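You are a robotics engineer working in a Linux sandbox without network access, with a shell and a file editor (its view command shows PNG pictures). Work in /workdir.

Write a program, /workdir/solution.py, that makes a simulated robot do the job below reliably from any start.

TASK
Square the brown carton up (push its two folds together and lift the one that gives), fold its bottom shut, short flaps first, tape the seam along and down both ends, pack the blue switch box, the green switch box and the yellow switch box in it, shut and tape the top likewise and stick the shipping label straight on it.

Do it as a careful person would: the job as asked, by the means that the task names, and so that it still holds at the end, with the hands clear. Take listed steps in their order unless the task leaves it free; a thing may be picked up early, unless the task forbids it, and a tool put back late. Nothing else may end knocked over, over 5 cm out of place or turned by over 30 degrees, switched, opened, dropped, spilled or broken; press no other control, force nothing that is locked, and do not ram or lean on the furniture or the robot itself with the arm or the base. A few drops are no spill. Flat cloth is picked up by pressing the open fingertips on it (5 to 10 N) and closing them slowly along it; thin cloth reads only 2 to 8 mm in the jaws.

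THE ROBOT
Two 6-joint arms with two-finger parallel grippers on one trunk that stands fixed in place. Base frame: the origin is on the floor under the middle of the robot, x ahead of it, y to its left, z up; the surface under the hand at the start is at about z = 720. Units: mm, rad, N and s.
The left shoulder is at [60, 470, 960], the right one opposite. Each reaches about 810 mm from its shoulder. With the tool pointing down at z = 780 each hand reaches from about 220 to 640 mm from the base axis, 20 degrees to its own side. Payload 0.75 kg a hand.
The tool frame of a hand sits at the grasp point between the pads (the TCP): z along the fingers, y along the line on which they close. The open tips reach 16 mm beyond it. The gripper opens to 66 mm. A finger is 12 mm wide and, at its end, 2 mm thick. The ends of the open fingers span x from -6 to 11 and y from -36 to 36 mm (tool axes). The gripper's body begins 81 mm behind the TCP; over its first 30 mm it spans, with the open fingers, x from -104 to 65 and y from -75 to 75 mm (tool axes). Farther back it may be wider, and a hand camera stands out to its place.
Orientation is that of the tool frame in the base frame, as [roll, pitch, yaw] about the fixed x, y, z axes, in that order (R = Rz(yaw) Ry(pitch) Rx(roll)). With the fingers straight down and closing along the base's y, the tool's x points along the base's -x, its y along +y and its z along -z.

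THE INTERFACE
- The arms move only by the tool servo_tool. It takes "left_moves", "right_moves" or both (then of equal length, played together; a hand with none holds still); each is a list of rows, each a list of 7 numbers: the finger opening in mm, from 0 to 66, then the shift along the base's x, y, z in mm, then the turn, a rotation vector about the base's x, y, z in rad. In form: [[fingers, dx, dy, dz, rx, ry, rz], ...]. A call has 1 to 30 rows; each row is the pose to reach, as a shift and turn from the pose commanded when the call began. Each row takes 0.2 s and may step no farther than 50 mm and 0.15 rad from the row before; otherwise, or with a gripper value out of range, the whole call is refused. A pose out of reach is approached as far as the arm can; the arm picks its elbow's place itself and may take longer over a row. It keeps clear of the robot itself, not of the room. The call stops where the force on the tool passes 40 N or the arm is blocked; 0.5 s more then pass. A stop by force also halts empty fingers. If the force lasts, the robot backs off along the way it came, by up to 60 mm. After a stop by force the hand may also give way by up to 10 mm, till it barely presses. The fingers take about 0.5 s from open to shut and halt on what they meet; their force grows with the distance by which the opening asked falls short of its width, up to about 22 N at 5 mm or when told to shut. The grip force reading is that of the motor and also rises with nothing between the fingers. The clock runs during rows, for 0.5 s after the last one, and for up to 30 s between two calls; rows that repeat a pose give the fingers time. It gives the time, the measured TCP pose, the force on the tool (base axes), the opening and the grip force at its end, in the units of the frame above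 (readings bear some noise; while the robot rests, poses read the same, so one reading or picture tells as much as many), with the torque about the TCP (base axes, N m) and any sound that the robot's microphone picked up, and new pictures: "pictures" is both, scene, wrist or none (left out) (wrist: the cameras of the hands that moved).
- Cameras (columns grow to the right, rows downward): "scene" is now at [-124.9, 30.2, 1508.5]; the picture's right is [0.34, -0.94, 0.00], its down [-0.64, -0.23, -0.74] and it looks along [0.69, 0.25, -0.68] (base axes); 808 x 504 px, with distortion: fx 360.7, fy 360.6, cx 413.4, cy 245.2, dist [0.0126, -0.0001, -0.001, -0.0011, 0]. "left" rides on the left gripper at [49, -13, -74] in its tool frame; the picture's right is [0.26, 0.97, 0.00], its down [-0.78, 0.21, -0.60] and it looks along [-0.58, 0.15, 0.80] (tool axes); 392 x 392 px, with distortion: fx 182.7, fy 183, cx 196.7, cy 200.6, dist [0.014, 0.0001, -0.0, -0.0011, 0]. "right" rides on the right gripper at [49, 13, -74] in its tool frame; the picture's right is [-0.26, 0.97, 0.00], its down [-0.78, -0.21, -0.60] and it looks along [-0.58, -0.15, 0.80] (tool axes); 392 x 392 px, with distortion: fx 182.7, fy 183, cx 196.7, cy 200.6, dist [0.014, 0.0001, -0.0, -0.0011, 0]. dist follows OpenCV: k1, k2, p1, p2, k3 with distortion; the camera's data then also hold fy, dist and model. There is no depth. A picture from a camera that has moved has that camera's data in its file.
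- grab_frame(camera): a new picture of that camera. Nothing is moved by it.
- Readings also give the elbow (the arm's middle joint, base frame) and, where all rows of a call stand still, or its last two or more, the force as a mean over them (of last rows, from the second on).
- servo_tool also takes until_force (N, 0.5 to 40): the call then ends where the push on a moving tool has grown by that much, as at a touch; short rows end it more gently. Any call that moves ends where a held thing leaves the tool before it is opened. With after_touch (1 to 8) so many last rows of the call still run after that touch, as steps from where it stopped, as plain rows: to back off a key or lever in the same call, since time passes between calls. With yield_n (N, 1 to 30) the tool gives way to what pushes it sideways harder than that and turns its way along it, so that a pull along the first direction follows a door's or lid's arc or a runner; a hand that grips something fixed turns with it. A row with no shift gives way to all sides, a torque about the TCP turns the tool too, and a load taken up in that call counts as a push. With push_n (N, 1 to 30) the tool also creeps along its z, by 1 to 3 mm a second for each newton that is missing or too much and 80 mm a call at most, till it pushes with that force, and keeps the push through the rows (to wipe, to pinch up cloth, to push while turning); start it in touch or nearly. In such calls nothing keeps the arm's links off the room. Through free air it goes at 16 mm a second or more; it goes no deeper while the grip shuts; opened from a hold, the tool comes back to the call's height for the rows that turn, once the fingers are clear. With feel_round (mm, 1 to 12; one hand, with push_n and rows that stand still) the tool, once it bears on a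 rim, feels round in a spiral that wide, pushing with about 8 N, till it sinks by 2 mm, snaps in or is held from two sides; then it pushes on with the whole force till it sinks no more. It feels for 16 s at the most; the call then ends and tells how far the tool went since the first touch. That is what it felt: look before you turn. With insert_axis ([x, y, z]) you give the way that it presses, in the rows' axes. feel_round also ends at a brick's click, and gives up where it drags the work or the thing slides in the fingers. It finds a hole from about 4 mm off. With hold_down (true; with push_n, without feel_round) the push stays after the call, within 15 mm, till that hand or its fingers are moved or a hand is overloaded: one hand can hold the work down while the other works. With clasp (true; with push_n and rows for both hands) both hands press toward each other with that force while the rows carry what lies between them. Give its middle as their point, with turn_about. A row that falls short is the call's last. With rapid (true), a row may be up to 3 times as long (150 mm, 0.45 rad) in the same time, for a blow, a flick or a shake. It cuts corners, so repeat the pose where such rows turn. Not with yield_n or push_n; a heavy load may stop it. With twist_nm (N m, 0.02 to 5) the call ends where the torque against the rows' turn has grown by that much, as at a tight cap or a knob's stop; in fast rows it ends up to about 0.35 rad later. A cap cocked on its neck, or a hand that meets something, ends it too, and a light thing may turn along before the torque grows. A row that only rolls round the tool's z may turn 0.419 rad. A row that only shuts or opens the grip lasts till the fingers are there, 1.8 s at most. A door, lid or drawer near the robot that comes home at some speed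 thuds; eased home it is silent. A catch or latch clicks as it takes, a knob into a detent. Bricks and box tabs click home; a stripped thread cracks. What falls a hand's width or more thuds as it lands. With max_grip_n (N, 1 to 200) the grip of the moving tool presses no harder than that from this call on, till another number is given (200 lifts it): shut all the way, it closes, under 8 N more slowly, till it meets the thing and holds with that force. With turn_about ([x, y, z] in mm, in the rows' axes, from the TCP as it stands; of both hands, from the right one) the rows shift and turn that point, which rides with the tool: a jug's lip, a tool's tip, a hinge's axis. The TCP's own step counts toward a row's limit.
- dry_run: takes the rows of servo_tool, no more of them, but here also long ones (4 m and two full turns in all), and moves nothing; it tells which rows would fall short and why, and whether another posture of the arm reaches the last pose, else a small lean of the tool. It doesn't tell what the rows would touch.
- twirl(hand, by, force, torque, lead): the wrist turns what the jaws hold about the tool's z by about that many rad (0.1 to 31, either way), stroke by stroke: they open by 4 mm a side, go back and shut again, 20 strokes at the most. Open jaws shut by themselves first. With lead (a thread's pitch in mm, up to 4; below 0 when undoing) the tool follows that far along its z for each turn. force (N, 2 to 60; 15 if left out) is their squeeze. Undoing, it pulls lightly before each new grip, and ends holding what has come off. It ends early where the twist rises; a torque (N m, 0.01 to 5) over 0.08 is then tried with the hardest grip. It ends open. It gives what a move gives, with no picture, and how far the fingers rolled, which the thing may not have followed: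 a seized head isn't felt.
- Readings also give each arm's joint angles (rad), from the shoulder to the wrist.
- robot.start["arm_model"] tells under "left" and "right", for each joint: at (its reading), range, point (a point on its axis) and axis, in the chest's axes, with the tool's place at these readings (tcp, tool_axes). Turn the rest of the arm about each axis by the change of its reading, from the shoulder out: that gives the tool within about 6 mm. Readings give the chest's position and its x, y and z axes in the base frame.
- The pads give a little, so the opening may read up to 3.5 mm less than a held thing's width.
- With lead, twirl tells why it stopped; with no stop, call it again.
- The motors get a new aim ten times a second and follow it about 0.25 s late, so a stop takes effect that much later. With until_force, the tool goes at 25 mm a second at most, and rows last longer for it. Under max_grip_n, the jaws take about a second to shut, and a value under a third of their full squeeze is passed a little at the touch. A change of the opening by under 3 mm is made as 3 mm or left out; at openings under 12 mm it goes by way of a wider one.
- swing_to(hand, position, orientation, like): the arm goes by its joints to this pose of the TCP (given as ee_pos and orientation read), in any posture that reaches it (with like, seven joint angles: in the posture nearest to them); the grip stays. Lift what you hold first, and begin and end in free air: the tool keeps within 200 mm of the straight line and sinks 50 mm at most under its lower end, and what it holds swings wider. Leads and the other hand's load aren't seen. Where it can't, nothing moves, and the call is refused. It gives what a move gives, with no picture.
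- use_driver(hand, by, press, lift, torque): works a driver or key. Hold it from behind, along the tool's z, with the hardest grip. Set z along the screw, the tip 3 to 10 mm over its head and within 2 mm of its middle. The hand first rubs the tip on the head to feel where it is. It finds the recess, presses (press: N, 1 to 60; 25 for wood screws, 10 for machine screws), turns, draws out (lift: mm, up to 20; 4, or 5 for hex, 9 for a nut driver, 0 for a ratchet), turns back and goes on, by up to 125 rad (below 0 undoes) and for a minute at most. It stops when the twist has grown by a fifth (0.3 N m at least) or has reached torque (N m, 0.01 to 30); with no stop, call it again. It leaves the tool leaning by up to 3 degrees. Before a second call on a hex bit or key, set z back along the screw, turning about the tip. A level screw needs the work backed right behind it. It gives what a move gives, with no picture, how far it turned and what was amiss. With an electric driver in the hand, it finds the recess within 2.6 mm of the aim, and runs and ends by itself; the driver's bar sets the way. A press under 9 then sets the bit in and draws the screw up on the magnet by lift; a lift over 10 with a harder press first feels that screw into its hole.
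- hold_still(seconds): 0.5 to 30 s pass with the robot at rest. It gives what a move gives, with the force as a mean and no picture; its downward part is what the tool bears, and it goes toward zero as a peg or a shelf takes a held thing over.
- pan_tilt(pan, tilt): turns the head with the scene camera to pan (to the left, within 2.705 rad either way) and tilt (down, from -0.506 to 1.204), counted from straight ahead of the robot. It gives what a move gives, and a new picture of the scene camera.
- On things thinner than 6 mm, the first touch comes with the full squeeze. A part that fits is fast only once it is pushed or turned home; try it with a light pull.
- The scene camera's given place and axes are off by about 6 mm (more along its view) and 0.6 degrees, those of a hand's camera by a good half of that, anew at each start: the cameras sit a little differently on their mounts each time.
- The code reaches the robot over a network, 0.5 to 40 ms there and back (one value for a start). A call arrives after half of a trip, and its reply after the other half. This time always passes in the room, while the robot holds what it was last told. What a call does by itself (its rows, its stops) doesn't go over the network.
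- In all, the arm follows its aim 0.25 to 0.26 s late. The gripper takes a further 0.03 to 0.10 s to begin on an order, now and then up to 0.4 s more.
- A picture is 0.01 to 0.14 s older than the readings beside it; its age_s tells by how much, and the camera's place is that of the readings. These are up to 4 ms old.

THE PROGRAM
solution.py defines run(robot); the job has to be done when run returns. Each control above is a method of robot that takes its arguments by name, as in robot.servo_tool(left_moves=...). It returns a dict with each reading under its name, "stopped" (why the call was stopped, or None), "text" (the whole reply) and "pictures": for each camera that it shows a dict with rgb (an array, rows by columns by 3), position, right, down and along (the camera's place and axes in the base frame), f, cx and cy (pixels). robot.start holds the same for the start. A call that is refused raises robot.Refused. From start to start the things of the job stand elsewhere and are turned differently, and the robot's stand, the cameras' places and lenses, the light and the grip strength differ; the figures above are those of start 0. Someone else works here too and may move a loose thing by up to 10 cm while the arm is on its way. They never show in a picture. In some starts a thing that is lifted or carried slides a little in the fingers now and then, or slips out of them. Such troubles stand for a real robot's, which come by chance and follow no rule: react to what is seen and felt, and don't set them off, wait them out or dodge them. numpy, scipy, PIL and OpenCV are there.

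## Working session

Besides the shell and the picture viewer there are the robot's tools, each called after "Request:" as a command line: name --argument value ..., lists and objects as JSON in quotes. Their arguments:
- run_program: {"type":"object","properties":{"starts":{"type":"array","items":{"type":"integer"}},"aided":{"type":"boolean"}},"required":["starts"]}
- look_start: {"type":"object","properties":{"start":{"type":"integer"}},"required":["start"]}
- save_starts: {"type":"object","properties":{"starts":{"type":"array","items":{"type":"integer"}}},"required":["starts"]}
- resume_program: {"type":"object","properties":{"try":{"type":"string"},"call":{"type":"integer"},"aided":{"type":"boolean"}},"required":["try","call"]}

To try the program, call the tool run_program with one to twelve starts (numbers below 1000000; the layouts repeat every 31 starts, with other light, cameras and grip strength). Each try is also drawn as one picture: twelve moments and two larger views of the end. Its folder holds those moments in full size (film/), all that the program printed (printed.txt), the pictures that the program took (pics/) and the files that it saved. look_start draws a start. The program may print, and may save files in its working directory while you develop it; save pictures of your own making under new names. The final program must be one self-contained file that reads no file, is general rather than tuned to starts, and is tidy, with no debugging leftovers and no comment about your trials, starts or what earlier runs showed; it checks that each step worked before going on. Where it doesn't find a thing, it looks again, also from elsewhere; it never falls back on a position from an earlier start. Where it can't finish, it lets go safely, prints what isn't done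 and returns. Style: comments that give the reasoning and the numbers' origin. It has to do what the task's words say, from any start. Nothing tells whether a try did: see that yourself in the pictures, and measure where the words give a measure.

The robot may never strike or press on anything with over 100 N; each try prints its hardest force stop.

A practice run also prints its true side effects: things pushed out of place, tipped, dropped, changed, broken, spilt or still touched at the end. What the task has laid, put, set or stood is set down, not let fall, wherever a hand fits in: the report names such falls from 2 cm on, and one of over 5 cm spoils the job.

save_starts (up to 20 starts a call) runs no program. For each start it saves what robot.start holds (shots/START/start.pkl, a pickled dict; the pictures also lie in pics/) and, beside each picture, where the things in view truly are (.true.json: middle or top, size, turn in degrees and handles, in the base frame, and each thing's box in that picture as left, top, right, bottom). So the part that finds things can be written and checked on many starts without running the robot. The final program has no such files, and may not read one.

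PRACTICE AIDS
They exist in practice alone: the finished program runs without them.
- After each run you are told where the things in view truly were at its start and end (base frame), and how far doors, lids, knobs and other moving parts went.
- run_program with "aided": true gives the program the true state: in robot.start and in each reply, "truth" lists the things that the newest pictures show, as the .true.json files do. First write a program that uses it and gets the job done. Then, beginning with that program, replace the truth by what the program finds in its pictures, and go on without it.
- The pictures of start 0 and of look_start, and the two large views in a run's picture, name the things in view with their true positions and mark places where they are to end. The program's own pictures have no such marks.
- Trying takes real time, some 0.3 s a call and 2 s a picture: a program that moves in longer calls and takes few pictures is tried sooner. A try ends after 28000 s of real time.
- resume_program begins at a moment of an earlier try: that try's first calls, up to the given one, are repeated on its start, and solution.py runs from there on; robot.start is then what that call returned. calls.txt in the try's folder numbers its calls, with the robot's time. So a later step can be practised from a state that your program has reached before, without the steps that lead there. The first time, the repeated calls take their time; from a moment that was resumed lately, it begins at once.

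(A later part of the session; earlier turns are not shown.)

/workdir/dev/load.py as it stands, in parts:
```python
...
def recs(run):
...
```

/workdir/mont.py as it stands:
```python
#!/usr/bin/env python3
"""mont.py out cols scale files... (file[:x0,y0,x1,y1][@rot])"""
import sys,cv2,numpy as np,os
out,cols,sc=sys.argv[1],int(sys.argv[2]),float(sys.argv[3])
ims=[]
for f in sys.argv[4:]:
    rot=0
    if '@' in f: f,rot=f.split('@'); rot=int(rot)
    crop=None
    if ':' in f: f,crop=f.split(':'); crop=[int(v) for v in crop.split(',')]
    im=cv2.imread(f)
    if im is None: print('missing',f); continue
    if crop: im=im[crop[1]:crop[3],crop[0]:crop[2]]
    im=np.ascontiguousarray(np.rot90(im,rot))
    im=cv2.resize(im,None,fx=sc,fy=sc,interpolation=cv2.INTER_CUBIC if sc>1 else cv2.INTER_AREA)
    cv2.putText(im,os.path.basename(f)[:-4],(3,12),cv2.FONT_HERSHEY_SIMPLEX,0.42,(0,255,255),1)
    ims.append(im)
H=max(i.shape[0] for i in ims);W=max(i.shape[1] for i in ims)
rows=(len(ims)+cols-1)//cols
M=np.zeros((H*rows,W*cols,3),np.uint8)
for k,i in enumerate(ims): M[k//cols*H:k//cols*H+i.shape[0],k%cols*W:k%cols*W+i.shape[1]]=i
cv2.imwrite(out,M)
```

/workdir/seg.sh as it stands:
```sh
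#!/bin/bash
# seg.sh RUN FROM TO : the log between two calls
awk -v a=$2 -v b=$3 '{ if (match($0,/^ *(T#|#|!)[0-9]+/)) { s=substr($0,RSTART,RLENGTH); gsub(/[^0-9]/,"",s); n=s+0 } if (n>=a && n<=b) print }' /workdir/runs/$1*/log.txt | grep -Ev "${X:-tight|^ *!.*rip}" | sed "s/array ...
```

```bash
cd /workdir; cat src/b_arm.py; cat build.py; ls dev
```

```text
# The joints are springs with dry friction.  Both were measured from commanded against read
# angles in free air; the link masses (kg) are those that explain the sag.
GIVE = vec(11.5, 5.0, 4.2, 11.0, 6.0, 85.0) * 1e-3     # rad for each N m
STICK = vec(1.5, 3.5, 7.0, 3.5, 3.5, 3.0) * 1e-3       # rad by which a moving joint trails
STICK_PER_NM = vec(0, 2.9, 0, 0, 0, 0) * 1e-3
OPEN = 66.0


class Failed(Exception):
    """A step did not work and cannot be put right."""


class Jammed(Failed):
    """A hand met something that it should not have, or lost what it held."""


class Arm:
    """One arm, in true coordinates: the readings' errors are constant joint offsets, which the
    survey finds, and sag and friction are added to each command beforehand."""

    def __init__(self, rig, side):
        self.rig, self.side = rig, side
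        self.offset = np.zeros(6)          # true joint angles less those read
        self.mount = np.zeros(6)           # true camera place less the given one, tool frame
        self.goal = self.read()            # true joint angles last aimed at
        self.sent = forward(side, self.goal)   # the pose that the controller holds
        self.sense = np.zeros(6)           # which way each joint last moved, -1 to 1
        self.opening = OPEN
        self.unload()

    def unload(self):
        self.point = TIP                   # where the tool pushes, tool frame
        self.load = None                   # (kg, centre in the tool frame) of a held thing
        self.held = ()                     # balls round that thing, tool frame

    def read(self):
        return np.delete(np.array(self.rig.reading[self.side + "_joint angles"], float), 2)

    @property
    def pose(self):
        return forward(self.side, self.read() + self.offset)

    @property
    def target(self):
        return forward(self.side, self.goal)

    @property
    def tip(self):
        p, R = self.pose
        return p + R @ TIP

    @property
    def force(self):
        return np.array(self.rig.reading[self.side + "_ft_force"], float)

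    @property
    def width(self):
        return float(self.rig.reading[self.side + "_grip_width"])

    def command(self, q, sense, push):
        """The pose to ask for so that the joints come to q and the tool pushes with `push`."""
        p, R, points, axes = chain(self.side, q)
        weights = [(0.25, 0.3 * points[1] + 0.7 * points[2], 2), (0.33, 0.4 * points[2] + 0.6 * points[3], 3),
                   (0.48, points[3] + R @ vec(-10, 0, 90), 6)]
        if self.load:
            weights.append((self.load[0], p + R @ self.load[1], 6))
        torque = np.zeros(6)
        for kg, centre, joints in weights:
            torque[:joints] += (np.cross(centre - points, -9.81 * kg * Z) * axes).sum(1)[:joints] / 1000
        pushing = (np.cross(p + R @ self.point - points, push) * axes).sum(1) / 1000
        lead = (STICK + STICK_PER_NM * np.abs(torque)) * sense + GIVE * (pushing - torque)
        return forward(self.side, np.clip(q - self.offset + lead, JOINT_LOW + 0.003, JOINT_HIGH - 0.003))

    def solve(self, p, R, near=None):
        q = inverse(self.side, np.asarray(p, float), R, self.goal if near is None else near)
        if q is None or joint_room(q - self.offset) < 0:
            raise Failed(f"the {self.side} hand cannot reach {np.round(p)}")
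        return q

    def plan(self, poses):
        """Joint angles for the first pose, in the wrist posture from which all of them can be
        followed with the most room to spare, and that room."""
        first = inverse(self.side, *poses[0][:2])
        if first is None:
            return None, -1.0
        options = []
        for start in (first, flipped(first)):
            q, room = start, joint_room(start - self.offset)
            for (p, R, *_), (p2, R2, *_) in zip(poses, poses[1:]):
                turn = to_rotvec(R2 @ R.T)
                count = 1 + int(max(norm(p2 - p) / 15, norm(turn) / 0.06))
                for k in np.arange(1, count + 1) / count:
                    q, before = inverse(self.side, p + (p2 - p) * k, from_rotvec(turn * k) @ R, q), q
                    if q is None:
                        return None, -1.0
                    room = min(room, joint_room(q - self.offset), 0.9 - np.abs(q - before).max())
            options.append((min(room, 0.25) - 0.002 * np.abs(start - self.goal).sum(), start, room))
        return max(options, key=lambda option: option[0])[1:]


class Rig:
    """The robot: both arms, played together, and the cameras."""

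    def __init__(self, robot):
        self.robot, self.reading = robot, robot.start
        self.left, self.right = Arm(self, "left"), Arm(self, "right")
        self.arms = (self.left, self.right)
        self.head = np.zeros(6)            # true place of the scene camera less the given one
        self.sounds = []                   # all that the microphone has picked up

    def call(self, name, **arguments):
        reply = getattr(self.robot, name)(**arguments)
        if "left_joint angles" in reply:
            self.reading = reply
        self.sounds += (reply.get("heard") or "").replace(",", " ").split()
        return reply

    def play(self, rows, push=None, rest=0, **options):
        """Play rows of (joint angles, opening), as many for each arm.  False if the robot stopped."""
        plans = {}
        for arm, steps in rows.items():
            force = np.zeros(3) if push is None else np.asarray(push.get(arm, np.zeros(3)), float)
            q_before, sense, plans[arm] = arm.goal, arm.sense, []
            for q, opening in list(steps) + [steps[-1]] * rest:
                sense = np.clip(sense + (q - q_before) / 0.002, -1, 1)
                plans[arm].append((q, opening, sense, arm.command(q, sense, force)))
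                q_before = q
        plans = self._within_step_limits(plans)
        count = len(next(iter(plans.values())))
        for first in range(0, count, 30):
            moves = {arm.side + "_moves": [
                [float(opening), *map(float, p - arm.sent[0]), *map(float, to_rotvec(R @ arm.sent[1].T))]
                for _, opening, _, (p, R) in plan[first:first + 30]] for arm, plan in plans.items()}
            stopped = self.call("servo_tool", **moves, **options)["stopped"]
            for arm, plan in plans.items():
                arm.goal, arm.opening, arm.sense, arm.sent = plan[first:first + 30][-1]
                if stopped:
                    arm.goal, arm.sent = arm.read() + arm.offset, forward(arm.side, arm.read())
                    arm.sense = np.zeros(6)
            for arm in self.arms:
                if arm.load and arm.width < 8:
                    arm.unload()
                    raise Jammed(f"the {arm.side} hand has lost what it held")
            if stopped:
                return False
        return True

    @staticmethod
    def _within_step_limits(plans):
        """Split any row that the added corrections made longer than servo_tool allows."""
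        result = {arm: [] for arm in plans}
        before = {arm: arm.sent for arm in plans}
        for row in zip(*plans.values()):
            steps = {arm: (entry[3][0] - before[arm][0], to_rotvec(entry[3][1] @ before[arm][1].T))
                     for arm, entry in zip(plans, row)}
            parts = 1 + int(max(max(norm(d) / 48, norm(v) / 0.14) for d, v in steps.values()))
            for arm, entry in zip(plans, row):
                (p, R), (d, v) = before[arm], steps[arm]
                result[arm] += [(*entry[:3], (p + d * k / parts, from_rotvec(v * k / parts) @ R))
                                for k in range(1, parts + 1)]
                before[arm] = entry[3]
        return result

    def move(self, paths, speed=150.0, **options):
        """Straight lines through poses, or (point, rotation, opening), as many for each arm."""
        rows = {arm: [] for arm in paths}
        now = {arm: (*arm.target, arm.opening, arm.goal) for arm in paths}
        for stage in zip(*paths.values()):
            legs = {arm: (np.asarray(to[0], float) - now[arm][0], to_rotvec(to[1] @ now[arm][1].T))
                    for arm, to in zip(paths, stage)}
            # A row lasts 0.2 s; a turn counts as the way of a point 250 mm from its axis.
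            count = max(1, *(int(np.ceil(max(norm(d), 250 * norm(v)) / (0.2 * speed) - 0.01))
                             for d, v in legs.values()))
            for arm, to in zip(paths, stage):
                (p, R, opening, q), (d, v) = now[arm], legs[arm]
                opening = to[2] if len(to) > 2 else opening
                for k in range(1, count + 1):
                    q = arm.solve(p + d * k / count, from_rotvec(v * k / count) @ R, q)
                    rows[arm].append((q, opening))
                now[arm] = (p + d, to[1], opening, q)
        return self.play(rows, **options)

    def swing(self, goals, **options):
        """Go by the joints to these angles: the way for large changes of posture."""
        count = 1
        for arm, q in goals.items():
            way = [forward(arm.side, arm.goal + (q - arm.goal) * k / 8) for k in range(9)]
            count = max(count, *(int(np.ceil(8 * max(norm(b[0] - a[0]) / 42, norm(to_rotvec(b[1] @ a[1].T)) / 0.13)))
                                 for a, b in zip(way, way[1:])), int(np.abs(q - arm.goal).max() / 0.15))
        return self.play({arm: [(arm.goal + (q - arm.goal) * k / count, arm.opening) for k in range(1, count + 1)]
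                          for arm, q in goals.items()}, **options)

    def grip(self, arm, opening, **options):
        return self.play({arm: [(arm.goal, opening)]}, **options)

    def resync(self, arm):
        """servo_tool's rows count from a pose that it does not tell; swing_to sets that pose."""
        p, R = arm.command(arm.goal, arm.sense, np.zeros(3))
        self.call("swing_to", hand=arm.side, position=[float(v) for v in p],
                  orientation=[float(v) for v in Rotation.from_matrix(R).as_euler("xyz")],
                  like=[float(v) for v in np.insert(arm.goal - arm.offset, 2, 0)])
        arm.sent = (p, R)

    def look(self, name="scene"):
        """A new picture, with its camera where it truly is."""
        picture = self.call("grab_frame", camera=name)["pictures"][name]
        return Camera(picture, self, name)
#!/usr/bin/env python3
"""build.py [script.py [NAME=VALUE ...]] : library + dev harness + script -> solution.py ; 'final' -> library only, without say()"""
import sys,glob,re
lib='\n\n'.join(open(f).read().rstrip('\n')+'\n' for f in sorted(glob.glob('/workdir/src/*.py')))
open('/workdir/dev/lib.py','w').write(lib)
if len(sys.argv)>1:
    if sys.argv[1]=='final':
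        out=''.join(l for l in lib.splitlines(True) if not re.match(r'\s*(.*; )?say\(',l))
    else:
        out=lib+'\n\n'+open('/workdir/dev/harness.py').read()+'\n\n'+open(sys.argv[1]).read()+'\n'.join(sys.argv[2:])+'\n'
    compile(out,'solution.py','exec'); open('/workdir/solution.py','w').write(out)
__pycache__
a.py
b.py
bot.py
cam.py
dry.py
drypatch.py
fit.py
full.py
gun.py
guns.pkl
guntest.py
harness.py
kin.py
lay.py
lib.py
load.py
off.py
plot.py
q1.py
s1.py
s10.py
s11.py
s12.py
s13.py
s14.py
s15.py
s16.py
s17.py
s18.py
s19.py
s2.py
s20.py
s21.py
s22.py
s3.py
s4.py
s5.py
s6.py
s7.py
s8.py
s9.py
sim.py
study.pkl
study.py
study2.py
study3.py
study4.py
study5.py
t1.py
t10.py
t11.py
t12.py
t2.py
t3.py
t4.py
t5.py
t6.py
t7.py
t8.py
t9.py
t_cal.py
t_cal2.py
t_cal3.py
t_cal4.py
t_cal5.py
t_cal6.py
t_find.py
t_give.py
t_give2.py
t_tips.py
t_views.py
tapetest.py
truth0.py
```

```bash
cd /workdir; ./seg.sh 092_start66 215 300 | head -120
```

```text
 T#215 87 b 0 ? -6 -0 t ? ? ? 0 @ ? y-70 t90 
 found inverted [ 413.3 -204. -69.3] corner 86 flaps [ 0. -0. -2. 3.] share 0.89
== STEP 3 folding the bottom shut call 215
 T#216 87 b 0 ? -6 -0 t ? ? ? 0 @ ? y-70 t90 
 T#217 87 b 0 ? -6 -0 t ? ? ? 0 @ ? y-70 t90 
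 found inverted [ 413.2 -204.1 -69.2] corner 86 flaps [ 0. -1. -2. 3.] share 0.89
#219 rt_flaps.begin L 363 -62 956 e 1 -2 0 a0 F -1 2 1 w0 | 
#221 rt_flaps.begin R 473 -278 1026 e 1 3 -1 a0 F 1 0 -0 w66 | 
 T#222 87 b 0 0 -6 -0 t 1 -0 1 ? @ 404 -198 851 y-70 t90 
#223 ld_short_flaps L 374 -97 956 e 1 1 -0 a0 F -2 4 2 w0 | R 470 -268 966 e 2 -1 0 a0 F -4 -2 -1 w66 | 
#224 ld_short_flaps L 379 -114 955 e 1 -0 1 a0 F -4 7 3 w0 | R 465 -254 962 e 2 -2 -1 a1 F -1 -5 1 w66 | 
#225 ld_short_flaps L 383 -124 952 e 2 1 2 a1 F -3 8 6 w0 | R 462 -239 955 e 3 -1 -2 a0 F -4 -6 1 w66 | 
#226 ld_short_flaps L 388 -138 941 e 2 -0 2 a1 F -2 4 6 w0 | R 457 -227 944 e 2 -2 -3 a1 F 1 -3 4 w66 | 
#227 ld_short_flaps L 392 -146 923 e 3 1 0 a1 F -1 3 6 w0 | R 454 -217 931 e 2 -4 -3 a0 F 2 -3 4 w66 | 
#228 ld_short_flaps L 390 -150 904 e 0 1 -4 a0 F -1 3 5 w0 | R 452 -211 914 e 3 -6 -4 a1 F 2 -2 4 w66 | 
#229 ld_short_flaps L 389 -153 900 e -2 -1 -2 a1 F -2 6 6 w0 | R 451 -208 897 e 3 -8 -3 a1 F 2 -1 4 w66 | 
#230 ld_short_flaps R 447 -197 884 e 1 -3 -5 a1 F 1 -1 5 w66 | 
 T#231 91 b 0 104 -6 104 t 1 -0 1 ? @ 410 -208 851 y-67 t90 
#232 old_long_flaps L 368 -87 950 e 2 -2 0 a0 F 2 -4 -3 w0 | 
#233 old_long_flaps L 313 -178 946 e -1 1 -2 a0 F -2 3 1 w36 | 
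#234 old_long_flaps L 313 -179 946 e -2 0 -2 a0 F -3 6 1 w2 | 
#235 old_long_flaps L 324 -175 946 e -6 -3 1 a2 F -1 0 6 w3 | 
#236 old_long_flaps L 339 -170 937 e -4 -3 0 a1 F -3 6 9 w2 | 
#237 old_long_flaps L 349 -166 924 e -4 -3 -1 a1 F -1 1 12 w2 | 
#238 old_long_flaps R 465 -182 973 e 1 0 1 a0 F 6 3 1 w66 | 
#239 old_long_flaps L 349 -166 923 e -3 -3 -2 a1 F -3 -2 10 w2 | R 445 -190 970 e -0 0 -0 a0 F 7 4 2 w66 | 
#240 old_long_flaps L 349 -166 923 e -3 -3 -2 a1 F -4 -2 10 w2 | R 429 -197 964 e -0 1 -0 a0 F 9 4 5 w66 | 
#241 old_long_flaps L 349 -166 923 e -3 -3 -2 a1 F -3 -1 11 w2 | R 414 -204 952 e -0 -1 0 a0 F 5 3 6 w66 | 
#242 old_long_flaps L 351 -164 922 e -2 -2 -3 a2 F 1 -2 4 w3 | R 416 -203 932 e 1 1 0 a0 F 0 -0 16 w66 | 
#243 old_long_flaps L 349 -165 926 e -3 -3 1 a2 F -5 8 6 w12 | 
#244 old_long_flaps L 338 -103 930 e 1 -1 -1 a0 F 2 -2 -3 w14 | 
#245 old_long_flaps R 417 -202 906 e 2 1 2 a0 F 1 -1 24 w64 | 
#246 old_long_flaps L 391 -152 915 e -1 0 -0 a0 F -4 4 1 w66 | 
#247 old_long_flaps L 390 -154 911 e -2 -2 2 a1 F 1 -0 19 w66 | 
#248 flaps.back_off R 415 -202 974 e -0 1 0 a0 F 0 0 -2 w66 | 
 T#250 91 b 90 90 90 90 t 1 -0 0 ? @ 409 -209 851 y-67 t90 
 TROUBLE the flaps are not shut
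#251 ithdraw.let_go L 391 -153 911 e -1 -1 2 a1 F 1 -1 6 w66 | 
#252 epeat.withdraw L 390 -152 952 e -2 -0 -2 a0 F 1 -1 -3 w66 | 
#253 epeat.withdraw L 391 -153 999 e -1 -1 -0 a0 F 0 -3 -1 w66 | 
#254 epeat.withdraw L 392 -152 1058 e -0 -0 -1 a0 F -5 5 -1 w66 | 
 T#258 b 52 ? 52 88 t ? ? ? ? @ ? y-67 t90 
 T#259 b 52 ? 52 88 t ? ? ? ? @ ? y-67 t90 
 found inverted [ 413.5 -214.7 -66.7] corner 90 flaps [45. 90. 51. 90.] share 0.67
 found inverted [ 415.5 -214.7 -65.3] corner 90 flaps [90. 90. 90. 90.] share 0.74
== STEP 4 taping the bottom call 259
#261 take_gun.begin R 481 -488 854 e 1 1 -2 a0 F -3 0 1 w50 | 
 T#262 91 b 52 88 52 88 t 1 ? 1 0 @ 409 -208 851 y-67 t90 
 T#263 91 b 52 88 52 88 t 1 ? 1 0 @ 409 -208 851 y-67 t90 
 gun place [ 550.9 -471.6 351.5] [1.0, 1.0]
#264 epeat.take_gun R 475 -487 786 e 0 -0 -0 a0 F 1 -0 1 w50 | 
 T#265 91 b 52 88 52 88 t 1 -0 ? 0 @ 409 -208 851 y-67 t90 
 gun place [ 550. -471.7 351.4] [1.0, 1.0]
#266 epeat.take_gun R 473 -487 734 e -1 0 -2 a0 F 0 0 1 w50 | 
#267 epeat.take_gun R 473 -487 733 e -1 -0 -3 a0 F 1 -1 3 w22 | 
#268 e_gun.back_off R 475 -486 937 e 0 1 1 a0 F -0 -1 -7 w22 | 
#270 pass.hold_down L 391 -155 927 e 3 1 12 a1 F -2 4 6 w66 | 
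#271 pass.hold_down L 387 -157 911 e -0 -1 2 a1 F -1 2 20 w66 | 
 T#272 90 b 90 90 90 90 t 1 -0 1 ? @ 411 -216 851 y-66 t90 
 gun [ 6.6 -1.3 50.5 -0. ] 51
#274 straighten_gun R 505 -543 964 e 1 -1 2 a1 F 3 -1 -6 w22 | 
 T#276 90 b 90 90 90 90 t 1 -0 ? ? @ 411 -216 851 y-66 t90 
 gun [ 6. -1.4 -4.9 2.3] 49
 T#277 90 b 90 90 90 90 t 1 -0 ? ? @ 411 -216 851 y-66 t90 
 refit [ 418.3 -218. -67.1] 0.6995884773662552
#278 _pass.run_tape R 556 -507 887 e 2 -0 1 a1 F 2 -2 -9 w22 | 
#279 run_tape.roll L 387 -157 911 e -0 -2 2 a1 F -2 2 21 w66 | R 552 -495 887 e 0 4 1 a1 F 3 -2 -8 w22 | 
 T#280 90 b 90 90 90 90 t 1 -0 ? ? @ 411 -216 851 y-66 t90 
 gun [ 6.1 -0.7 -4.9 2.4] 53
 (125.5, -42.0, 72) [121.6 -0.7 -42.2] [ 2.9 2.2 -8.4] []
#281 run_tape.roll L 387 -158 911 e 0 -2 2 a1 F -2 3 20 w66 | R 549 -496 888 e -1 1 2 a1 F 3 -5 -8 w22 | 
 T#282 90 b 90 90 90 90 t 1 -0 ? ? @ 411 -216 851 y-66 t90 
 gun [ 5.1 1. -4.7 2.1] 52
 (125.5, -42.0, 72) [122.1 1.2 -42.9] [ 6.1 1.1 -7.7] []
#283 run_tape.roll L 387 -158 911 e 0 -2 2 a1 F -3 4 20 w66 | R 549 -496 905 e 1 1 2 a1 F 4 -5 -8 w22 | 
 T#284 90 b 90 90 90 90 t 1 -0 ? ? @ 411 -215 851 y-66 t90 
 gun [ 6. -0. -4.8 2. ] 52
 (125.5, -25, 72) [121.4 -0.9 -27.1] [ 6. 2.2 -8.4] []
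#285 run_tape.roll L 388 -158 912 e 1 -2 3 a1 F -0 0 19 w66 | R 550 -496 928 e 1 1 2 a1 F 4 -4 -9 w22 | 
 T#286 90 b 90 90 90 90 t 1 -0 ? ? @ 411 -215 851 y-66 t90 
 gun [ 5.9 -0.3 -5. 2. ] 54
 (125.5, -2, 72) [121.4 -0.7 -2.7] [ 5.3 1.8 -8.7] []
#287 run_tape.roll L 387 -158 911 e 0 -2 2 a1 F 2 -3 22 w66 | R 536 -463 1027 e -1 4 1 a1 F 3 0 -6 w22 | 
 (125.5, 15.75, 45) [117.5 -1. 17.6] [ 1.1 3. -6.3] []
#288 run_tape.roll L 387 -158 911 e 0 -2 2 a1 F 2 -3 23 w66 | R 490 -359 1099 e -0 -1 2 a0 F 2 -0 -7 w22 | 
 (103.5, 16.75, 8) [100.3 -0.5 18.8] [ 1. 1.6 -6.8] []
#289 run_tape.roll L 387 -158 911 e 0 -2 2 a1 F 1 -1 22 w66 | R 472 -316 1102 e -0 -0 -1 a1 F 3 -1 -1 w22 | 
 (98.5, 13.75, -5) [92.3 -1.8 13.3] [ 2.2 2.6 -1.2] []
#290 run_tape.roll L 387 -158 911 e 0 -2 2 a1 F 1 -1 22 w66 | R 429 -211 1103 e -0 1 -0 a1 F -1 -2 4 w22 | 
 (0, 13.75, -9) [-7. 0.2 13.6] [ 1.6 -1.8 4.1] []
#291 _pass.run_tape L 387 -158 911 e 0 -2 2 a1 F -2 1 22 w66 | R 426 -213 1215 e -3 -0 1 a1 F 0 2 -6 w22 | 
 T#292 90 b 90 90 90 90 t 1 -0 ? ? @ 411 -215 851 y-66 t90 
 gun [ 2.8 -2.7 2.2 0. ] 56
 T#294 90 b 90 90 90 90 t 1 -0 ? ? @ 411 -215 851 y-66 t90 
 gun [ 6.5 -1.8 -5. 2.2] 50
 T#295 90 b 90 90 90 90 t 1 -0 ? ? @ 411 -215 851 y-66 t90 
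 refit [ 418.2 -218. -67. ] 0.720164609053498
#296 _pass.run_tape R 557 -508 887 e 1 -0 0 a1 F 2 -2 -9 w22 | 
#297 run_tape.roll L 388 -158 912 e 1 -2 2 a1 F -0 -0 21 w66 | R 554 -494 887 e 1 6 1 a1 F 3 -2 -8 w22 | 
 T#298 90 b 90 90 90 90 t 1 -0 ? ? @ 411 -215 851 y-66 t90 
 gun [ 7. -2.5 -5.9 2.5] 53
 (125.5, -42.0, 72) [120.3 -2.8 -41.9] [ 3.1 1.8 -7.8] []
#299 run_tape.roll L 388 -158 911 e 1 -2 2 a1 F -0 2 22 w66 | R 551 -495 889 e 0 0 2 a1 F 3 -6 -7 w22 | 
 T#300 90 b 90 90 90 90 t 1 -0 ? ? @ 411 -215 851 y-66 t90 
 gun [ 6.8 -1. -5.3 2.3] 54
 (125.5, -42.0, 72) [120.6 2.4 -42.7] [ 6.3 0.3 -7.4] []
```

```bash
cd /workdir; cat dev/harness.py; cat dev/load.py; ls runs/092_start66 runs/092_start66/* | head -40
```

```text
import pickle as _pk, glob as _glob, os as _os, time as _time, traceback as _tb, sys as _sys
np.set_printoptions(suppress=True,precision=1,linewidth=220)
def say(*a):
    with open('log.txt','a') as f: print(*a,file=f)
def _where():
    fs=[f.name for f in _tb.extract_stack()[:-2] if f.filename.endswith('solution.py')]
    fs=[f for f in fs if f not in('play','move','swing','run','main','call','grip','<module>','<lambda>','<listcomp>','<dictcomp>','look')]
    return '.'.join(fs[-2:])
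def _plain(o):
    if isinstance(o,tuple) and o and isinstance(o[0],Arm): return ('Arm',o[0].side,*o[1:])
    if isinstance(o,Carton): return ('Carton',dict(o.__dict__))
    return o
def _unplain(o):
    if isinstance(o,tuple) and len(o)==2 and isinstance(o[0],str) and o[0]=='Carton':
        c=Carton('lying',(0,0,0)); c.__dict__.update(o[1]); return c
    return o
def _find_resume(st):
    key=lambda r:np.r_[r['time_s']/50,r['left_joint angles'],r['right_joint angles']]; best=(9e9,)
    for d in sorted(_glob.glob('/workdir/runs/*'))[-90:]:
        if _os.path.exists(d+'/idx.txt'):
            for row in np.loadtxt(d+'/idx.txt',ndmin=2):
                e=np.abs(row[1:]-key(st)).sum()
                if (e<best[0]-1e-3 or e<best[0]+1e-6 and d==best[1]) and _os.path.exists(f'{d}/state_{int(row[0]):03d}.pkl'): best=(e,d,int(row[0]))
    say('match',round(best[0],4)); return best[1:]
class DevRig(Rig):
    def __init__(s,robot):
        super().__init__(robot); s.n=0; s.mem={}; s.truth={}; s.t0=_time.time(); s.job=Job(s); s.last=s.lastw=''
        s.note(robot.start)
        s.first=0
        if robot.start['time_s']>0:
            d,s.n=_find_resume(robot.start); say('resumed',d,s.n)
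            arms,s.head,s.mem=_pk.load(open(f'{d}/state_{s.n:03d}.pkl','rb'))
            for a,e in zip(s.arms,arms): a.__dict__.update(e)
            s.job.__dict__.update({k:_unplain(v) for k,v in s.mem.get('job',{}).items()})
            if getattr(s.job,'carried',None): s.job.carried=(getattr(s,s.job.carried[1]),*s.job.carried[2:])
            s.first=([0]+[int(l.split()[2]) for l in open(d+'/log.txt') if l.startswith('== STEP') and int(l.split()[-1])<=s.n])[-1]
    def note(s,r):
        for t in r.get('truth') or []: s.truth[t['name'].replace('brown carton','c').replace(' switch box','')]=dict(t,n=s.n)
    def state(s):
        s.mem['job']={k:_plain(v) for k,v in s.job.__dict__.items() if k not in('rig','left','right')}
        return ([{k:v for k,v in a.__dict__.items() if k!='rig'} for a in s.arms],s.head,s.mem)
    def save(s): _pk.dump(s.state(),open(f'state_{s.n:03d}.pkl','wb'))
    def call(s,name,**kw):
        s.save(); r=super().call(name,**kw); s.n+=1; s.last=r['text'] if name=='servo_tool' else s.last; s.note(r); s.reply=r
        rec={k:v for k,v in r.items() if k not in('pictures',)}; rec.update(n=s.n,what=name,where=_where(),reading={k:v for k,v in s.reading.items() if k not in('pictures','text','truth','arm_model')})
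        rec['cams']={c:{k:v for k,v in p.items() if k!='rgb'} for c,p in (r.get('pictures') or {}).items()}
        for c,p in (r.get('pictures') or {}).items(): cv2.imwrite(f'c{s.n:03d}_{c}.png',p['rgb'][:,:,::-1])
        with open('idx.txt','a') as f: print(s.n,s.reading['time_s']/50,*s.reading['left_joint angles'],*s.reading['right_joint angles'],file=f)
        with open('log.pkl','ab') as f: _pk.dump(rec,f)
        for l in r['text'].split('\n'):
            if 'heard' in l or 'short' in l or 'left the' in l: say(f'   !{s.n}',l[:160])
        if name=='grab_frame' and r.get('truth') and 'survey' not in rec['where'] and 'take_views' not in rec['where']: s.brief(kw['camera'])
        return r
    def brief(s,cam):
        t={k:v for k,v in s.truth.items() if v['n']==s.n}; f=lambda k:('%.0f'%t[k]['now'] if k in t else '?')
        w=[t[k]['now'] if 'back' not in k else 180-t[k]['now'] for k in ('c left wall','c right wall','c back wall') if k in t]
        b=t.get('c'); m=[(vec(*t[a]['centre'])+t[c]['centre'])/2 for a,c in (('c','c back wall'),('c left wall','c right wall')) if a in t and c in t]
        say(f'   T#{s.n}',*['%.0f'%v for v in w[:1]],'b',*[f(f'c {q} bottom flap') for q in('front','left','back','right')],'t',*[f(f'c {q} top flap') for q in('front','left','back','right')],'@',*(['%.0f'%v for v in m[0]] if m else '?'),('y%.0f t%s'%(b['yaw'],b['tilt'])) if b else '',('| label %s y%s t%s'%tuple(t['shipping label'].get(k) for k in('centre','yaw','tilt'))) if 'shipping label' in t and 'label' in s.lastw else '')
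    def play(s,rows,*a,**kw):
        ok=super().play(rows,*a,**kw); w=s.lastw=_where()
        line=f"#{s.n} {w[-14:]} "
        for arm in sorted(rows,key=lambda a:a.side):
            p,R=arm.pose; t,T=arm.target
            f=lambda v:' '.join('%.0f'%x for x in v)
            line+=f"{arm.side[0].upper()} {f(arm.tip)} e {f(p-t)} a{norm(to_rotvec(R@T.T))/DEG:.0f} F {f(arm.force)} w{arm.width:.0f} | "
        for arm,steps in rows.items():
            o=[b for b in s.arms if b is not arm][0]; oth=[bulk_of(k,v) for k,v in s.job.places.items()]
            held,arm.held=arm.held,(arm.held[:10] if len(arm.held)==30 else arm.held)
            c=min(clearance(arm_balls(arm,q),joined(FURNITURE,BENCH_TOP)) for q,_ in steps); g=min(gap_between(arm_balls(arm,q),arm_balls(o,rows[o][i][0] if o in rows else o.goal)) for i,(q,_) in enumerate(steps))
            t=min(clearance(arm_balls(arm,q),joined(*oth)) for q,_ in steps) if oth and not any(k in w for k in('box','gun','label','let_go')) else 99
            arm.held=held
            if min(c,g,t)<ROOM: say(f'   tight {s.n} {w[-20:]} {arm.side[0]} furn {c:.0f} arms {g:.0f} things {t:.0f}')
        if not ok or not (w.endswith('travel') or 'take_views' in w or 'survey' in w): say(line,(s.reply['stopped'] or '')[:90])
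        s.save()
        if SPY and any(k in w for k in SPY) and not w.endswith('travel') and not w.endswith('begin'): s.look()
        return ok
    def T(s,*names):
        for k,t in sorted(s.truth.items()):
            if any(n in k for n in names): say('     ',k,t['n'],t.get('centre'),t.get('yaw'),t.get('tilt'))
SPY=(); ROOM=-3
_fc=find_carton
def find_carton(*a,**k):
    f=_fc(*a,**k); say('     found',None if f is None else f'{f.stance} {f.place/(1,1,DEG)} corner {f.corner/DEG:.0f} flaps {np.round(f.flaps[:4]/DEG)} share {f.share:.2f}'); return f
def run(robot):
    rig=DevRig(robot)
    try: main(rig,rig.job)
    except Exception:
        say('\n'.join(l.replace('  File ','').split('solution.py')[-1] for l in _tb.format_exc().split('\n')[3:] if l[:4]!='    '))
    rig.save(); say('calls',rig.n,'sim',round(rig.reading['time_s']),'real',round(_time.time()-rig.t0),'cpu',round(_time.process_time()))
def qs(goals): say('   q',*[f"{a.side[0]}{np.round(inverse(a.side,*g[:2],a.goal),2).tolist() if inverse(a.side,*g[:2],a.goal) is not None else None}" for a,g in goals.items()])
import sys,pickle,glob; sys.path.insert(0,'/workdir/dev')
from lib import *
np.set_printoptions(suppress=True,precision=1,linewidth=200)
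_c={}
import os
def rdir(run): return f'/workdir/runs/{run}' if os.path.isdir(f'/workdir/runs/{run}') else sorted(glob.glob(f'/workdir/runs/{run}*'))[0]
def recs(run):
    if run not in _c:
        o={}
        with open(rdir(run)+'/log.pkl','rb') as f:
            while True:
                try: r=pickle.load(f); o[r['n']]=r
                except EOFError: break
        _c[run]=o
    return _c[run]
def rig_at(run,n):
    d=rdir(run); r=recs(run)[n]
    class B: start=r['reading']
    rig=Rig(B); arms,rig.head,rig.mem=pickle.load(open(f'{d}/state_{n:03d}.pkl','rb'))
    for a,s in zip(rig.arms,arms): a.__dict__.update(s)
    rig.truth={t['name'].replace('brown carton','c').replace(' switch box',''):dict(t,n=n) for t in r.get('truth') or []}; rig.n=n
    return rig
def cam_at(run,n):
    d=rdir(run); r=recs(run)[n]; rig=rig_at(run,n); (c,p),=r['cams'].items()
    cam=Camera(dict(p,rgb=cv2.imread(f'{d}/c{n:03d}_{c}.png')[:,:,::-1].copy()),rig,c); cam.rig=rig; return cam
def ortho(cam,pose,us,vs,h,sc=3,grid=20):
    U,V=np.meshgrid(np.arange(us[0],us[1],1/sc),np.arange(vs[1],vs[0],-1/sc))
    px=cam.project(pose[0]+np.stack([U,V,np.full_like(U,h)],-1)@pose[1].T).astype(np.float32)
    im=cv2.remap(np.ascontiguousarray(cam.rgb[:,:,::-1]),px,None,cv2.INTER_CUBIC)
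    if grid:
        for u in range(int(np.ceil(us[0]/grid))*grid,us[1],grid):
            for v in range(int(np.ceil(vs[0]/grid))*grid,vs[1],grid): cv2.drawMarker(im,(int((u-us[0])*sc),int((vs[1]-v)*sc)),(0,255,255) if u==0 or v==0 else (255,255,0),cv2.MARKER_CROSS,5)
    return im
def overlay(camera,shapes,sc=2,im=None,col=(255,0,255)):
    if im is None: im=cv2.resize(np.ascontiguousarray(camera.rgb[:,:,::-1]),None,fx=sc,fy=sc,interpolation=cv2.INTER_CUBIC)
    for sh in shapes:
        for u in sh.outline(camera,3)[2]: cv2.circle(im,tuple(int(v) for v in np.round((u+.5)*sc-.5)),0,col,-1)
    return im
def sheet(ims,cols,name='/workdir/v/b.png'):
    h=max(i.shape[0] for i in ims); w=max(i.shape[1] for i in ims); o=np.zeros((h*-(-len(ims)//cols),w*cols,3),np.uint8)
    for k,i in enumerate(ims): o[k//cols*h:k//cols*h+i.shape[0],k%cols*w:k%cols*w+i.shape[1]]=i
    cv2.imwrite(name,o)
runs/092_start66/c004_scene.png
runs/092_start66/c005_scene.png
runs/092_start66/c007_left.png
runs/092_start66/c009_left.png
runs/092_start66/c011_left.png
runs/092_start66/c013_left.png
runs/092_start66/c015_left.png
runs/092_start66/c017_left.png
runs/092_start66/c019_left.png
runs/092_start66/c021_left.png
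runs/092_start66/c024_right.png
runs/092_start66/c026_right.png
runs/092_start66/c028_right.png
runs/092_start66/c030_right.png
runs/092_start66/c032_right.png
runs/092_start66/c034_right.png
runs/092_start66/c036_right.png
runs/092_start66/c038_right.png
runs/092_start66/c040_scene.png
runs/092_start66/c043_scene.png
runs/092_start66/c044_scene.png
runs/092_start66/c045_scene.png
runs/092_start66/c050_scene.png
runs/092_start66/c060_scene.png
runs/092_start66/c065_scene.png
runs/092_start66/c079_scene.png
runs/092_start66/c080_scene.png
runs/092_start66/c085_scene.png
runs/092_start66/c093_scene.png
runs/092_start66/c096_scene.png
runs/092_start66/c104_scene.png
runs/092_start66/c109_scene.png
runs/092_start66/c123_scene.png
runs/092_start66/c124_scene.png
runs/092_start66/c127_scene.png
runs/092_start66/c141_scene.png
runs/092_start66/c142_scene.png
runs/092_start66/c145_scene.png
runs/092_start66/c159_scene.png
runs/092_start66/c160_scene.png
```

```bash
cd /workdir; grep -n "heard" runs/092_start66/log.txt | head -20; tail -30 runs/092_start66/printed.txt | cut -c1-400; ls runs | tail -20
```

```text
Stopped, because it did not work.  Not done: taping the bottom, turning the carton over, packing the boxes, folding the top shut, taping the top, sticking the label on.
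087_start19
088_start19
089_start19
090_start19
091_start31
091_start34
091_start43
091_start48
092_start31
092_start48
092_start63
092_start64
092_start66
092_start67
092_start68
092_start69
092_start70
092_start72
092_start73
092_start75
```

```bash
cd /workdir; python3 build.py; cd dev; python3 - <<'E'
from load import *
for run,ns in (('092_start66',(231,250,272,277,286)),('092_start31',None),):
    R=recs(run)
    if ns is None:
        ns=[n for n,r in R.items() if r['what']=='grab_frame' and 'run_tape' in r['where'] and 'scene' in r['cams']][:1]
    for n in ns:
        print(run,n,R[n]['where'])
        for t in R[n]['truth']:
            if 'carton' in t['name'] and ('bottom' in t['name'] or 'wall' in t['name']) or 'tape' in t['name']: print('   ',{k:v for k,v in t.items() if k not in('box','handles','size')})
E
ls ../runs/092_start66 | grep -v "^c[0-9]\|state_"
```

```text
092_start66 231 step.fold_long_flaps
    {'name': 'brown carton left bottom flap', 'centre': [383.0, -140.0, 888.0], 'moves': 'turns', 'axis': [0.92, 0.4, 0.0], 'pivot': [367.0, -104.0, 898.0], 'now': 103.9, 'shut_open': [90.0, 0.0]}
    {'name': 'brown carton back wall', 'centre': [484.0, -175.0, 851.0], 'moves': 'turns', 'axis': [0.0, 0.0, 1.0], 'pivot': [525.0, -277.0, 851.0], 'now': 88.9, 'shut_open': [90.0, 0.0]}
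    {'name': 'brown carton left wall', 'centre': [367.0, -104.0, 851.0], 'moves': 'turns', 'axis': [0.0, 0.0, 1.0], 'pivot': [441.0, -74.0, 851.0], 'now': 91.1, 'shut_open': [90.0, 0.0]}
    {'name': 'brown carton back bottom flap', 'centre': [489.0, -173.0, 943.0], 'moves': 'turns', 'axis': [0.38, -0.92, 0.0], 'pivot': [484.0, -175.0, 902.0], 'now': -6.2, 'shut_open': [90.0, 0.0]}
    {'name': 'brown carton right bottom flap', 'centre': [436.0, -275.0, 889.0], 'moves': 'turns', 'axis': [-0.92, -0.4, 0.0], 'pivot': [452.0, -311.0, 898.0], 'now': 103.6, 'shut_open': [90.0, 0.0]}
    {'name': 'brown carton front bottom flap', 'centre': [335.0, -240.0, 943.0], 'moves': 'turns', 'axis': [-0.38, 0.92, 0.0], 'pivot': [335.0, -240.0, 902.0], 'now': 0.1, 'shut_open': [90.0, 0.0]}
    {'name': 'red tape gun', 'centre': [510.0, -472.0, 749.0], 'yaw': -9.0, 'tilt': 0, 'foot_top_z': [720.0, 778.0]}
092_start66 250 step.carton_stayed
    {'name': 'brown carton left bottom flap', 'centre': [382.0, -143.0, 898.0], 'moves': 'turns', 'axis': [0.91, 0.4, 0.0], 'pivot': [366.0, -106.0, 898.0], 'now': 90.0, 'shut_open': [90.0, 0.0]}
    {'name': 'brown carton left wall', 'centre': [366.0, -106.0, 851.0], 'moves': 'turns', 'axis': [0.0, 0.0, 1.0], 'pivot': [440.0, -75.0, 851.0], 'now': 91.1, 'shut_open': [90.0, 0.0]}
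    {'name': 'brown carton back bottom flap', 'centre': [446.0, -191.0, 902.0], 'moves': 'turns', 'axis': [0.39, -0.92, 0.0], 'pivot': [484.0, -176.0, 902.0], 'now': 90.3, 'shut_open': [90.0, 0.0]}
    {'name': 'brown carton front bottom flap', 'centre': [372.0, -226.0, 902.0], 'moves': 'turns', 'axis': [-0.39, 0.92, 0.0], 'pivot': [334.0, -242.0, 902.0], 'now': 90.3, 'shut_open': [90.0, 0.0]}
    {'name': 'brown carton back wall', 'centre': [484.0, -176.0, 851.0], 'moves': 'turns', 'axis': [0.0, 0.0, 1.0], 'pivot': [525.0, -278.0, 851.0], 'now': 88.9, 'shut_open': [90.0, 0.0]}
    {'name': 'brown carton right bottom flap', 'centre': [436.0, -275.0, 898.0], 'moves': 'turns', 'axis': [-0.91, -0.4, 0.0], 'pivot': [452.0, -312.0, 898.0], 'now': 90.0, 'shut_open': [90.0, 0.0]}
    {'name': 'red tape gun', 'centre': [510.0, -472.0, 749.0], 'yaw': -9.0, 'tilt': 0, 'foot_top_z': [720.0, 778.0]}
092_start66 272 ready_gun.gun_in_hand
    {'name': 'brown carton left bottom flap', 'centre': [382.0, -150.0, 898.0], 'moves': 'turns', 'axis': [0.92, 0.4, 0.0], 'pivot': [366.0, -113.0, 898.0], 'now': 90.0, 'shut_open': [90.0, 0.0]}
    {'name': 'brown carton left wall', 'centre': [366.0, -113.0, 851.0], 'moves': 'turns', 'axis': [0.0, 0.0, 1.0], 'pivot': [440.0, -82.0, 851.0], 'now': 90.1, 'shut_open': [90.0, 0.0]}
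    {'name': 'red tape gun', 'centre': [510.0, -470.0, 922.0], 'yaw': -9.0, 'tilt': 50, 'foot_top_z': [786.0, 1058.0]}
    {'name': 'brown carton back bottom flap', 'centre': [449.0, -199.0, 902.0], 'moves': 'turns', 'axis': [0.4, -0.92, 0.0], 'pivot': [486.0, -182.0, 902.0], 'now': 90.3, 'shut_open': [90.0, 0.0]}
    {'name': 'brown carton front bottom flap', 'centre': [373.0, -232.0, 902.0], 'moves': 'turns', 'axis': [-0.4, 0.92, 0.0], 'pivot': [336.0, -249.0, 902.0], 'now': 90.3, 'shut_open': [90.0, 0.0]}
    {'name': 'brown carton back wall', 'centre': [486.0, -182.0, 851.0], 'moves': 'turns', 'axis': [0.0, 0.0, 1.0], 'pivot': [528.0, -284.0, 851.0], 'now': 89.9, 'shut_open': [90.0, 0.0]}
    {'name': 'brown carton right bottom flap', 'centre': [439.0, -281.0, 898.0], 'moves': 'turns', 'axis': [-0.92, -0.4, 0.0], 'pivot': [456.0, -318.0, 898.0], 'now': 90.0, 'shut_open': [90.0, 0.0]}
    {'name': 'brown carton right wall', 'centre': [456.0, -318.0, 851.0], 'moves': 'turns', 'axis': [0.0, 0.0, 1.0], 'pivot': [382.0, -349.0, 851.0], 'now': 90.1, 'shut_open': [90.0, 0.0]}
092_start66 277 one_pass.run_tape
    {'name': 'brown carton left bottom flap', 'centre': [382.0, -150.0, 898.0], 'moves': 'turns', 'axis': [0.92, 0.4, 0.0], 'pivot': [366.0, -113.0, 898.0], 'now': 90.0, 'shut_open': [90.0, 0.0]}
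    {'name': 'red tape gun', 'centre': [540.0, -497.0, 930.0], 'yaw': 113.0, 'tilt': 91, 'foot_top_z': [788.0, 1071.0]}
    {'name': 'brown carton left wall', 'centre': [366.0, -113.0, 851.0], 'moves': 'turns', 'axis': [0.0, 0.0, 1.0], 'pivot': [440.0, -82.0, 851.0], 'now': 90.1, 'shut_open': [90.0, 0.0]}
    {'name': 'brown carton back bottom flap', 'centre': [449.0, -199.0, 902.0], 'moves': 'turns', 'axis': [0.4, -0.92, 0.0], 'pivot': [486.0, -182.0, 902.0], 'now': 90.3, 'shut_open': [90.0, 0.0]}
    {'name': 'brown carton front bottom flap', 'centre': [373.0, -232.0, 902.0], 'moves': 'turns', 'axis': [-0.4, 0.92, 0.0], 'pivot': [336.0, -249.0, 902.0], 'now': 90.3, 'shut_open': [90.0, 0.0]}
    {'name': 'brown carton back wall', 'centre': [486.0, -182.0, 851.0], 'moves': 'turns', 'axis': [0.0, 0.0, 1.0], 'pivot': [528.0, -284.0, 851.0], 'now': 89.9, 'shut_open': [90.0, 0.0]}
    {'name': 'brown carton right bottom flap', 'centre': [439.0, -281.0, 898.0], 'moves': 'turns', 'axis': [-0.92, -0.4, 0.0], 'pivot': [456.0, -318.0, 898.0], 'now': 90.0, 'shut_open': [90.0, 0.0]}
092_start66 286 roll.gun_in_hand
    {'name': 'brown carton left bottom flap', 'centre': [382.0, -150.0, 898.0], 'moves': 'turns', 'axis': [0.92, 0.4, 0.0], 'pivot': [366.0, -113.0, 898.0], 'now': 90.0, 'shut_open': [90.0, 0.0]}
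    {'name': 'red tape gun', 'centre': [523.0, -468.0, 895.0], 'yaw': 106.0, 'tilt': 92, 'foot_top_z': [782.0, 1009.0]}
    {'name': 'brown carton left wall', 'centre': [366.0, -113.0, 851.0], 'moves': 'turns', 'axis': [0.0, 0.0, 1.0], 'pivot': [440.0, -82.0, 851.0], 'now': 90.1, 'shut_open': [90.0, 0.0]}
    {'name': 'brown carton back bottom flap', 'centre': [448.0, -199.0, 902.0], 'moves': 'turns', 'axis': [0.4, -0.92, 0.0], 'pivot': [486.0, -182.0, 902.0], 'now': 90.3, 'shut_open': [90.0, 0.0]}
    {'name': 'brown carton front bottom flap', 'centre': [373.0, -232.0, 902.0], 'moves': 'turns', 'axis': [-0.4, 0.92, 0.0], 'pivot': [336.0, -248.0, 902.0], 'now': 90.3, 'shut_open': [90.0, 0.0]}
    {'name': 'brown carton back wall', 'centre': [486.0, -182.0, 851.0], 'moves': 'turns', 'axis': [0.0, 0.0, 1.0], 'pivot': [528.0, -284.0, 852.0], 'now': 89.9, 'shut_open': [90.0, 0.0]}
    {'name': 'brown carton right bottom flap', 'centre': [439.0, -281.0, 898.0], 'moves': 'turns', 'axis': [-0.92, -0.4, 0.0], 'pivot': [456.0, -318.0, 898.0], 'now': 90.0, 'shut_open': [90.0, 0.0]}
092_start31 148 one_pass.run_tape
    {'name': 'brown carton left bottom flap', 'centre': [378.0, -144.0, 898.0], 'moves': 'turns', 'axis': [0.92, 0.4, 0.0], 'pivot': [362.0, -107.0, 898.0], 'now': 90.0, 'shut_open': [90.0, 0.0]}
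    {'name': 'red tape gun', 'centre': [521.0, -496.0, 932.0], 'yaw': 112.0, 'tilt': 91, 'foot_top_z': [791.0, 1072.0]}
    {'name': 'brown carton left wall', 'centre': [362.0, -107.0, 851.0], 'moves': 'turns', 'axis': [0.0, 0.0, 1.0], 'pivot': [436.0, -76.0, 851.0], 'now': 91.0, 'shut_open': [90.0, 0.0]}
    {'name': 'brown carton back bottom flap', 'centre': [442.0, -193.0, 902.0], 'moves': 'turns', 'axis': [0.39, -0.92, 0.0], 'pivot': [480.0, -177.0, 902.0], 'now': 90.3, 'shut_open': [90.0, 0.0]}
    {'name': 'brown carton front bottom flap', 'centre': [368.0, -227.0, 902.0], 'moves': 'turns', 'axis': [-0.39, 0.92, 0.0], 'pivot': [330.0, -243.0, 902.0], 'now': 90.3, 'shut_open': [90.0, 0.0]}
    {'name': 'brown carton back wall', 'centre': [480.0, -177.0, 851.0], 'moves': 'turns', 'axis': [0.0, 0.0, 1.0], 'pivot': [521.0, -279.0, 851.0], 'now': 89.0, 'shut_open': [90.0, 0.0]}
    {'name': 'brown carton right bottom flap', 'centre': [432.0, -276.0, 898.0], 'moves': 'turns', 'axis': [-0.92, -0.4, 0.0], 'pivot': [448.0, -313.0, 898.0], 'now': 90.0, 'shut_open': [90.0, 0.0]}
calls.txt
film
film.png
idx.txt
log.pkl
log.txt
pics
printed.txt
solution.py
```

```bash
cd /workdir; ls runs/092_start66/c2[6-9]* runs/092_start66/c3*; grep -n "rip\|snap\|heard" runs/092_start66/calls.txt runs/092_start66/log.txt | head; python3 mont.py v/a.png 3 2 runs/092_start66/c277_scene.png:440,150,720,400 runs/092_start66/c295_scene.png:440,150,720,400 runs/092_start31/c148_scene.png:440,150,720,400
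```

```text
runs/092_start66/c262_right.png
runs/092_start66/c263_scene.png
runs/092_start66/c265_right.png
runs/092_start66/c272_right.png
runs/092_start66/c276_right.png
runs/092_start66/c277_scene.png
runs/092_start66/c280_right.png
runs/092_start66/c282_right.png
runs/092_start66/c284_right.png
runs/092_start66/c286_right.png
runs/092_start66/c292_right.png
runs/092_start66/c294_right.png
runs/092_start66/c295_scene.png
runs/092_start66/c298_right.png
runs/092_start66/c300_right.png
runs/092_start66/c302_right.png
runs/092_start66/c304_right.png
runs/092_start66/c310_right.png
runs/092_start66/c312_right.png
runs/092_start66/c313_scene.png
runs/092_start66/c316_right.png
runs/092_start66/c318_right.png
runs/092_start66/c320_right.png
runs/092_start66/c322_right.png
runs/092_start66/c328_right.png
runs/092_start66/c330_right.png
runs/092_start66/c331_scene.png
runs/092_start66/c334_right.png
runs/092_start66/c336_right.png
runs/092_start66/c338_right.png
runs/092_start66/c340_right.png
runs/092_start66/c346_right.png
runs/092_start66/c348_right.png
runs/092_start66/c349_scene.png
runs/092_start66/c352_right.png
runs/092_start66/c354_right.png
runs/092_start66/c356_right.png
runs/092_start66/c358_right.png
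runs/092_start66/c373_right.png
runs/092_start66/c376_right.png
runs/092_start66/c381_right.png
runs/092_start66/c384_scene.png
```

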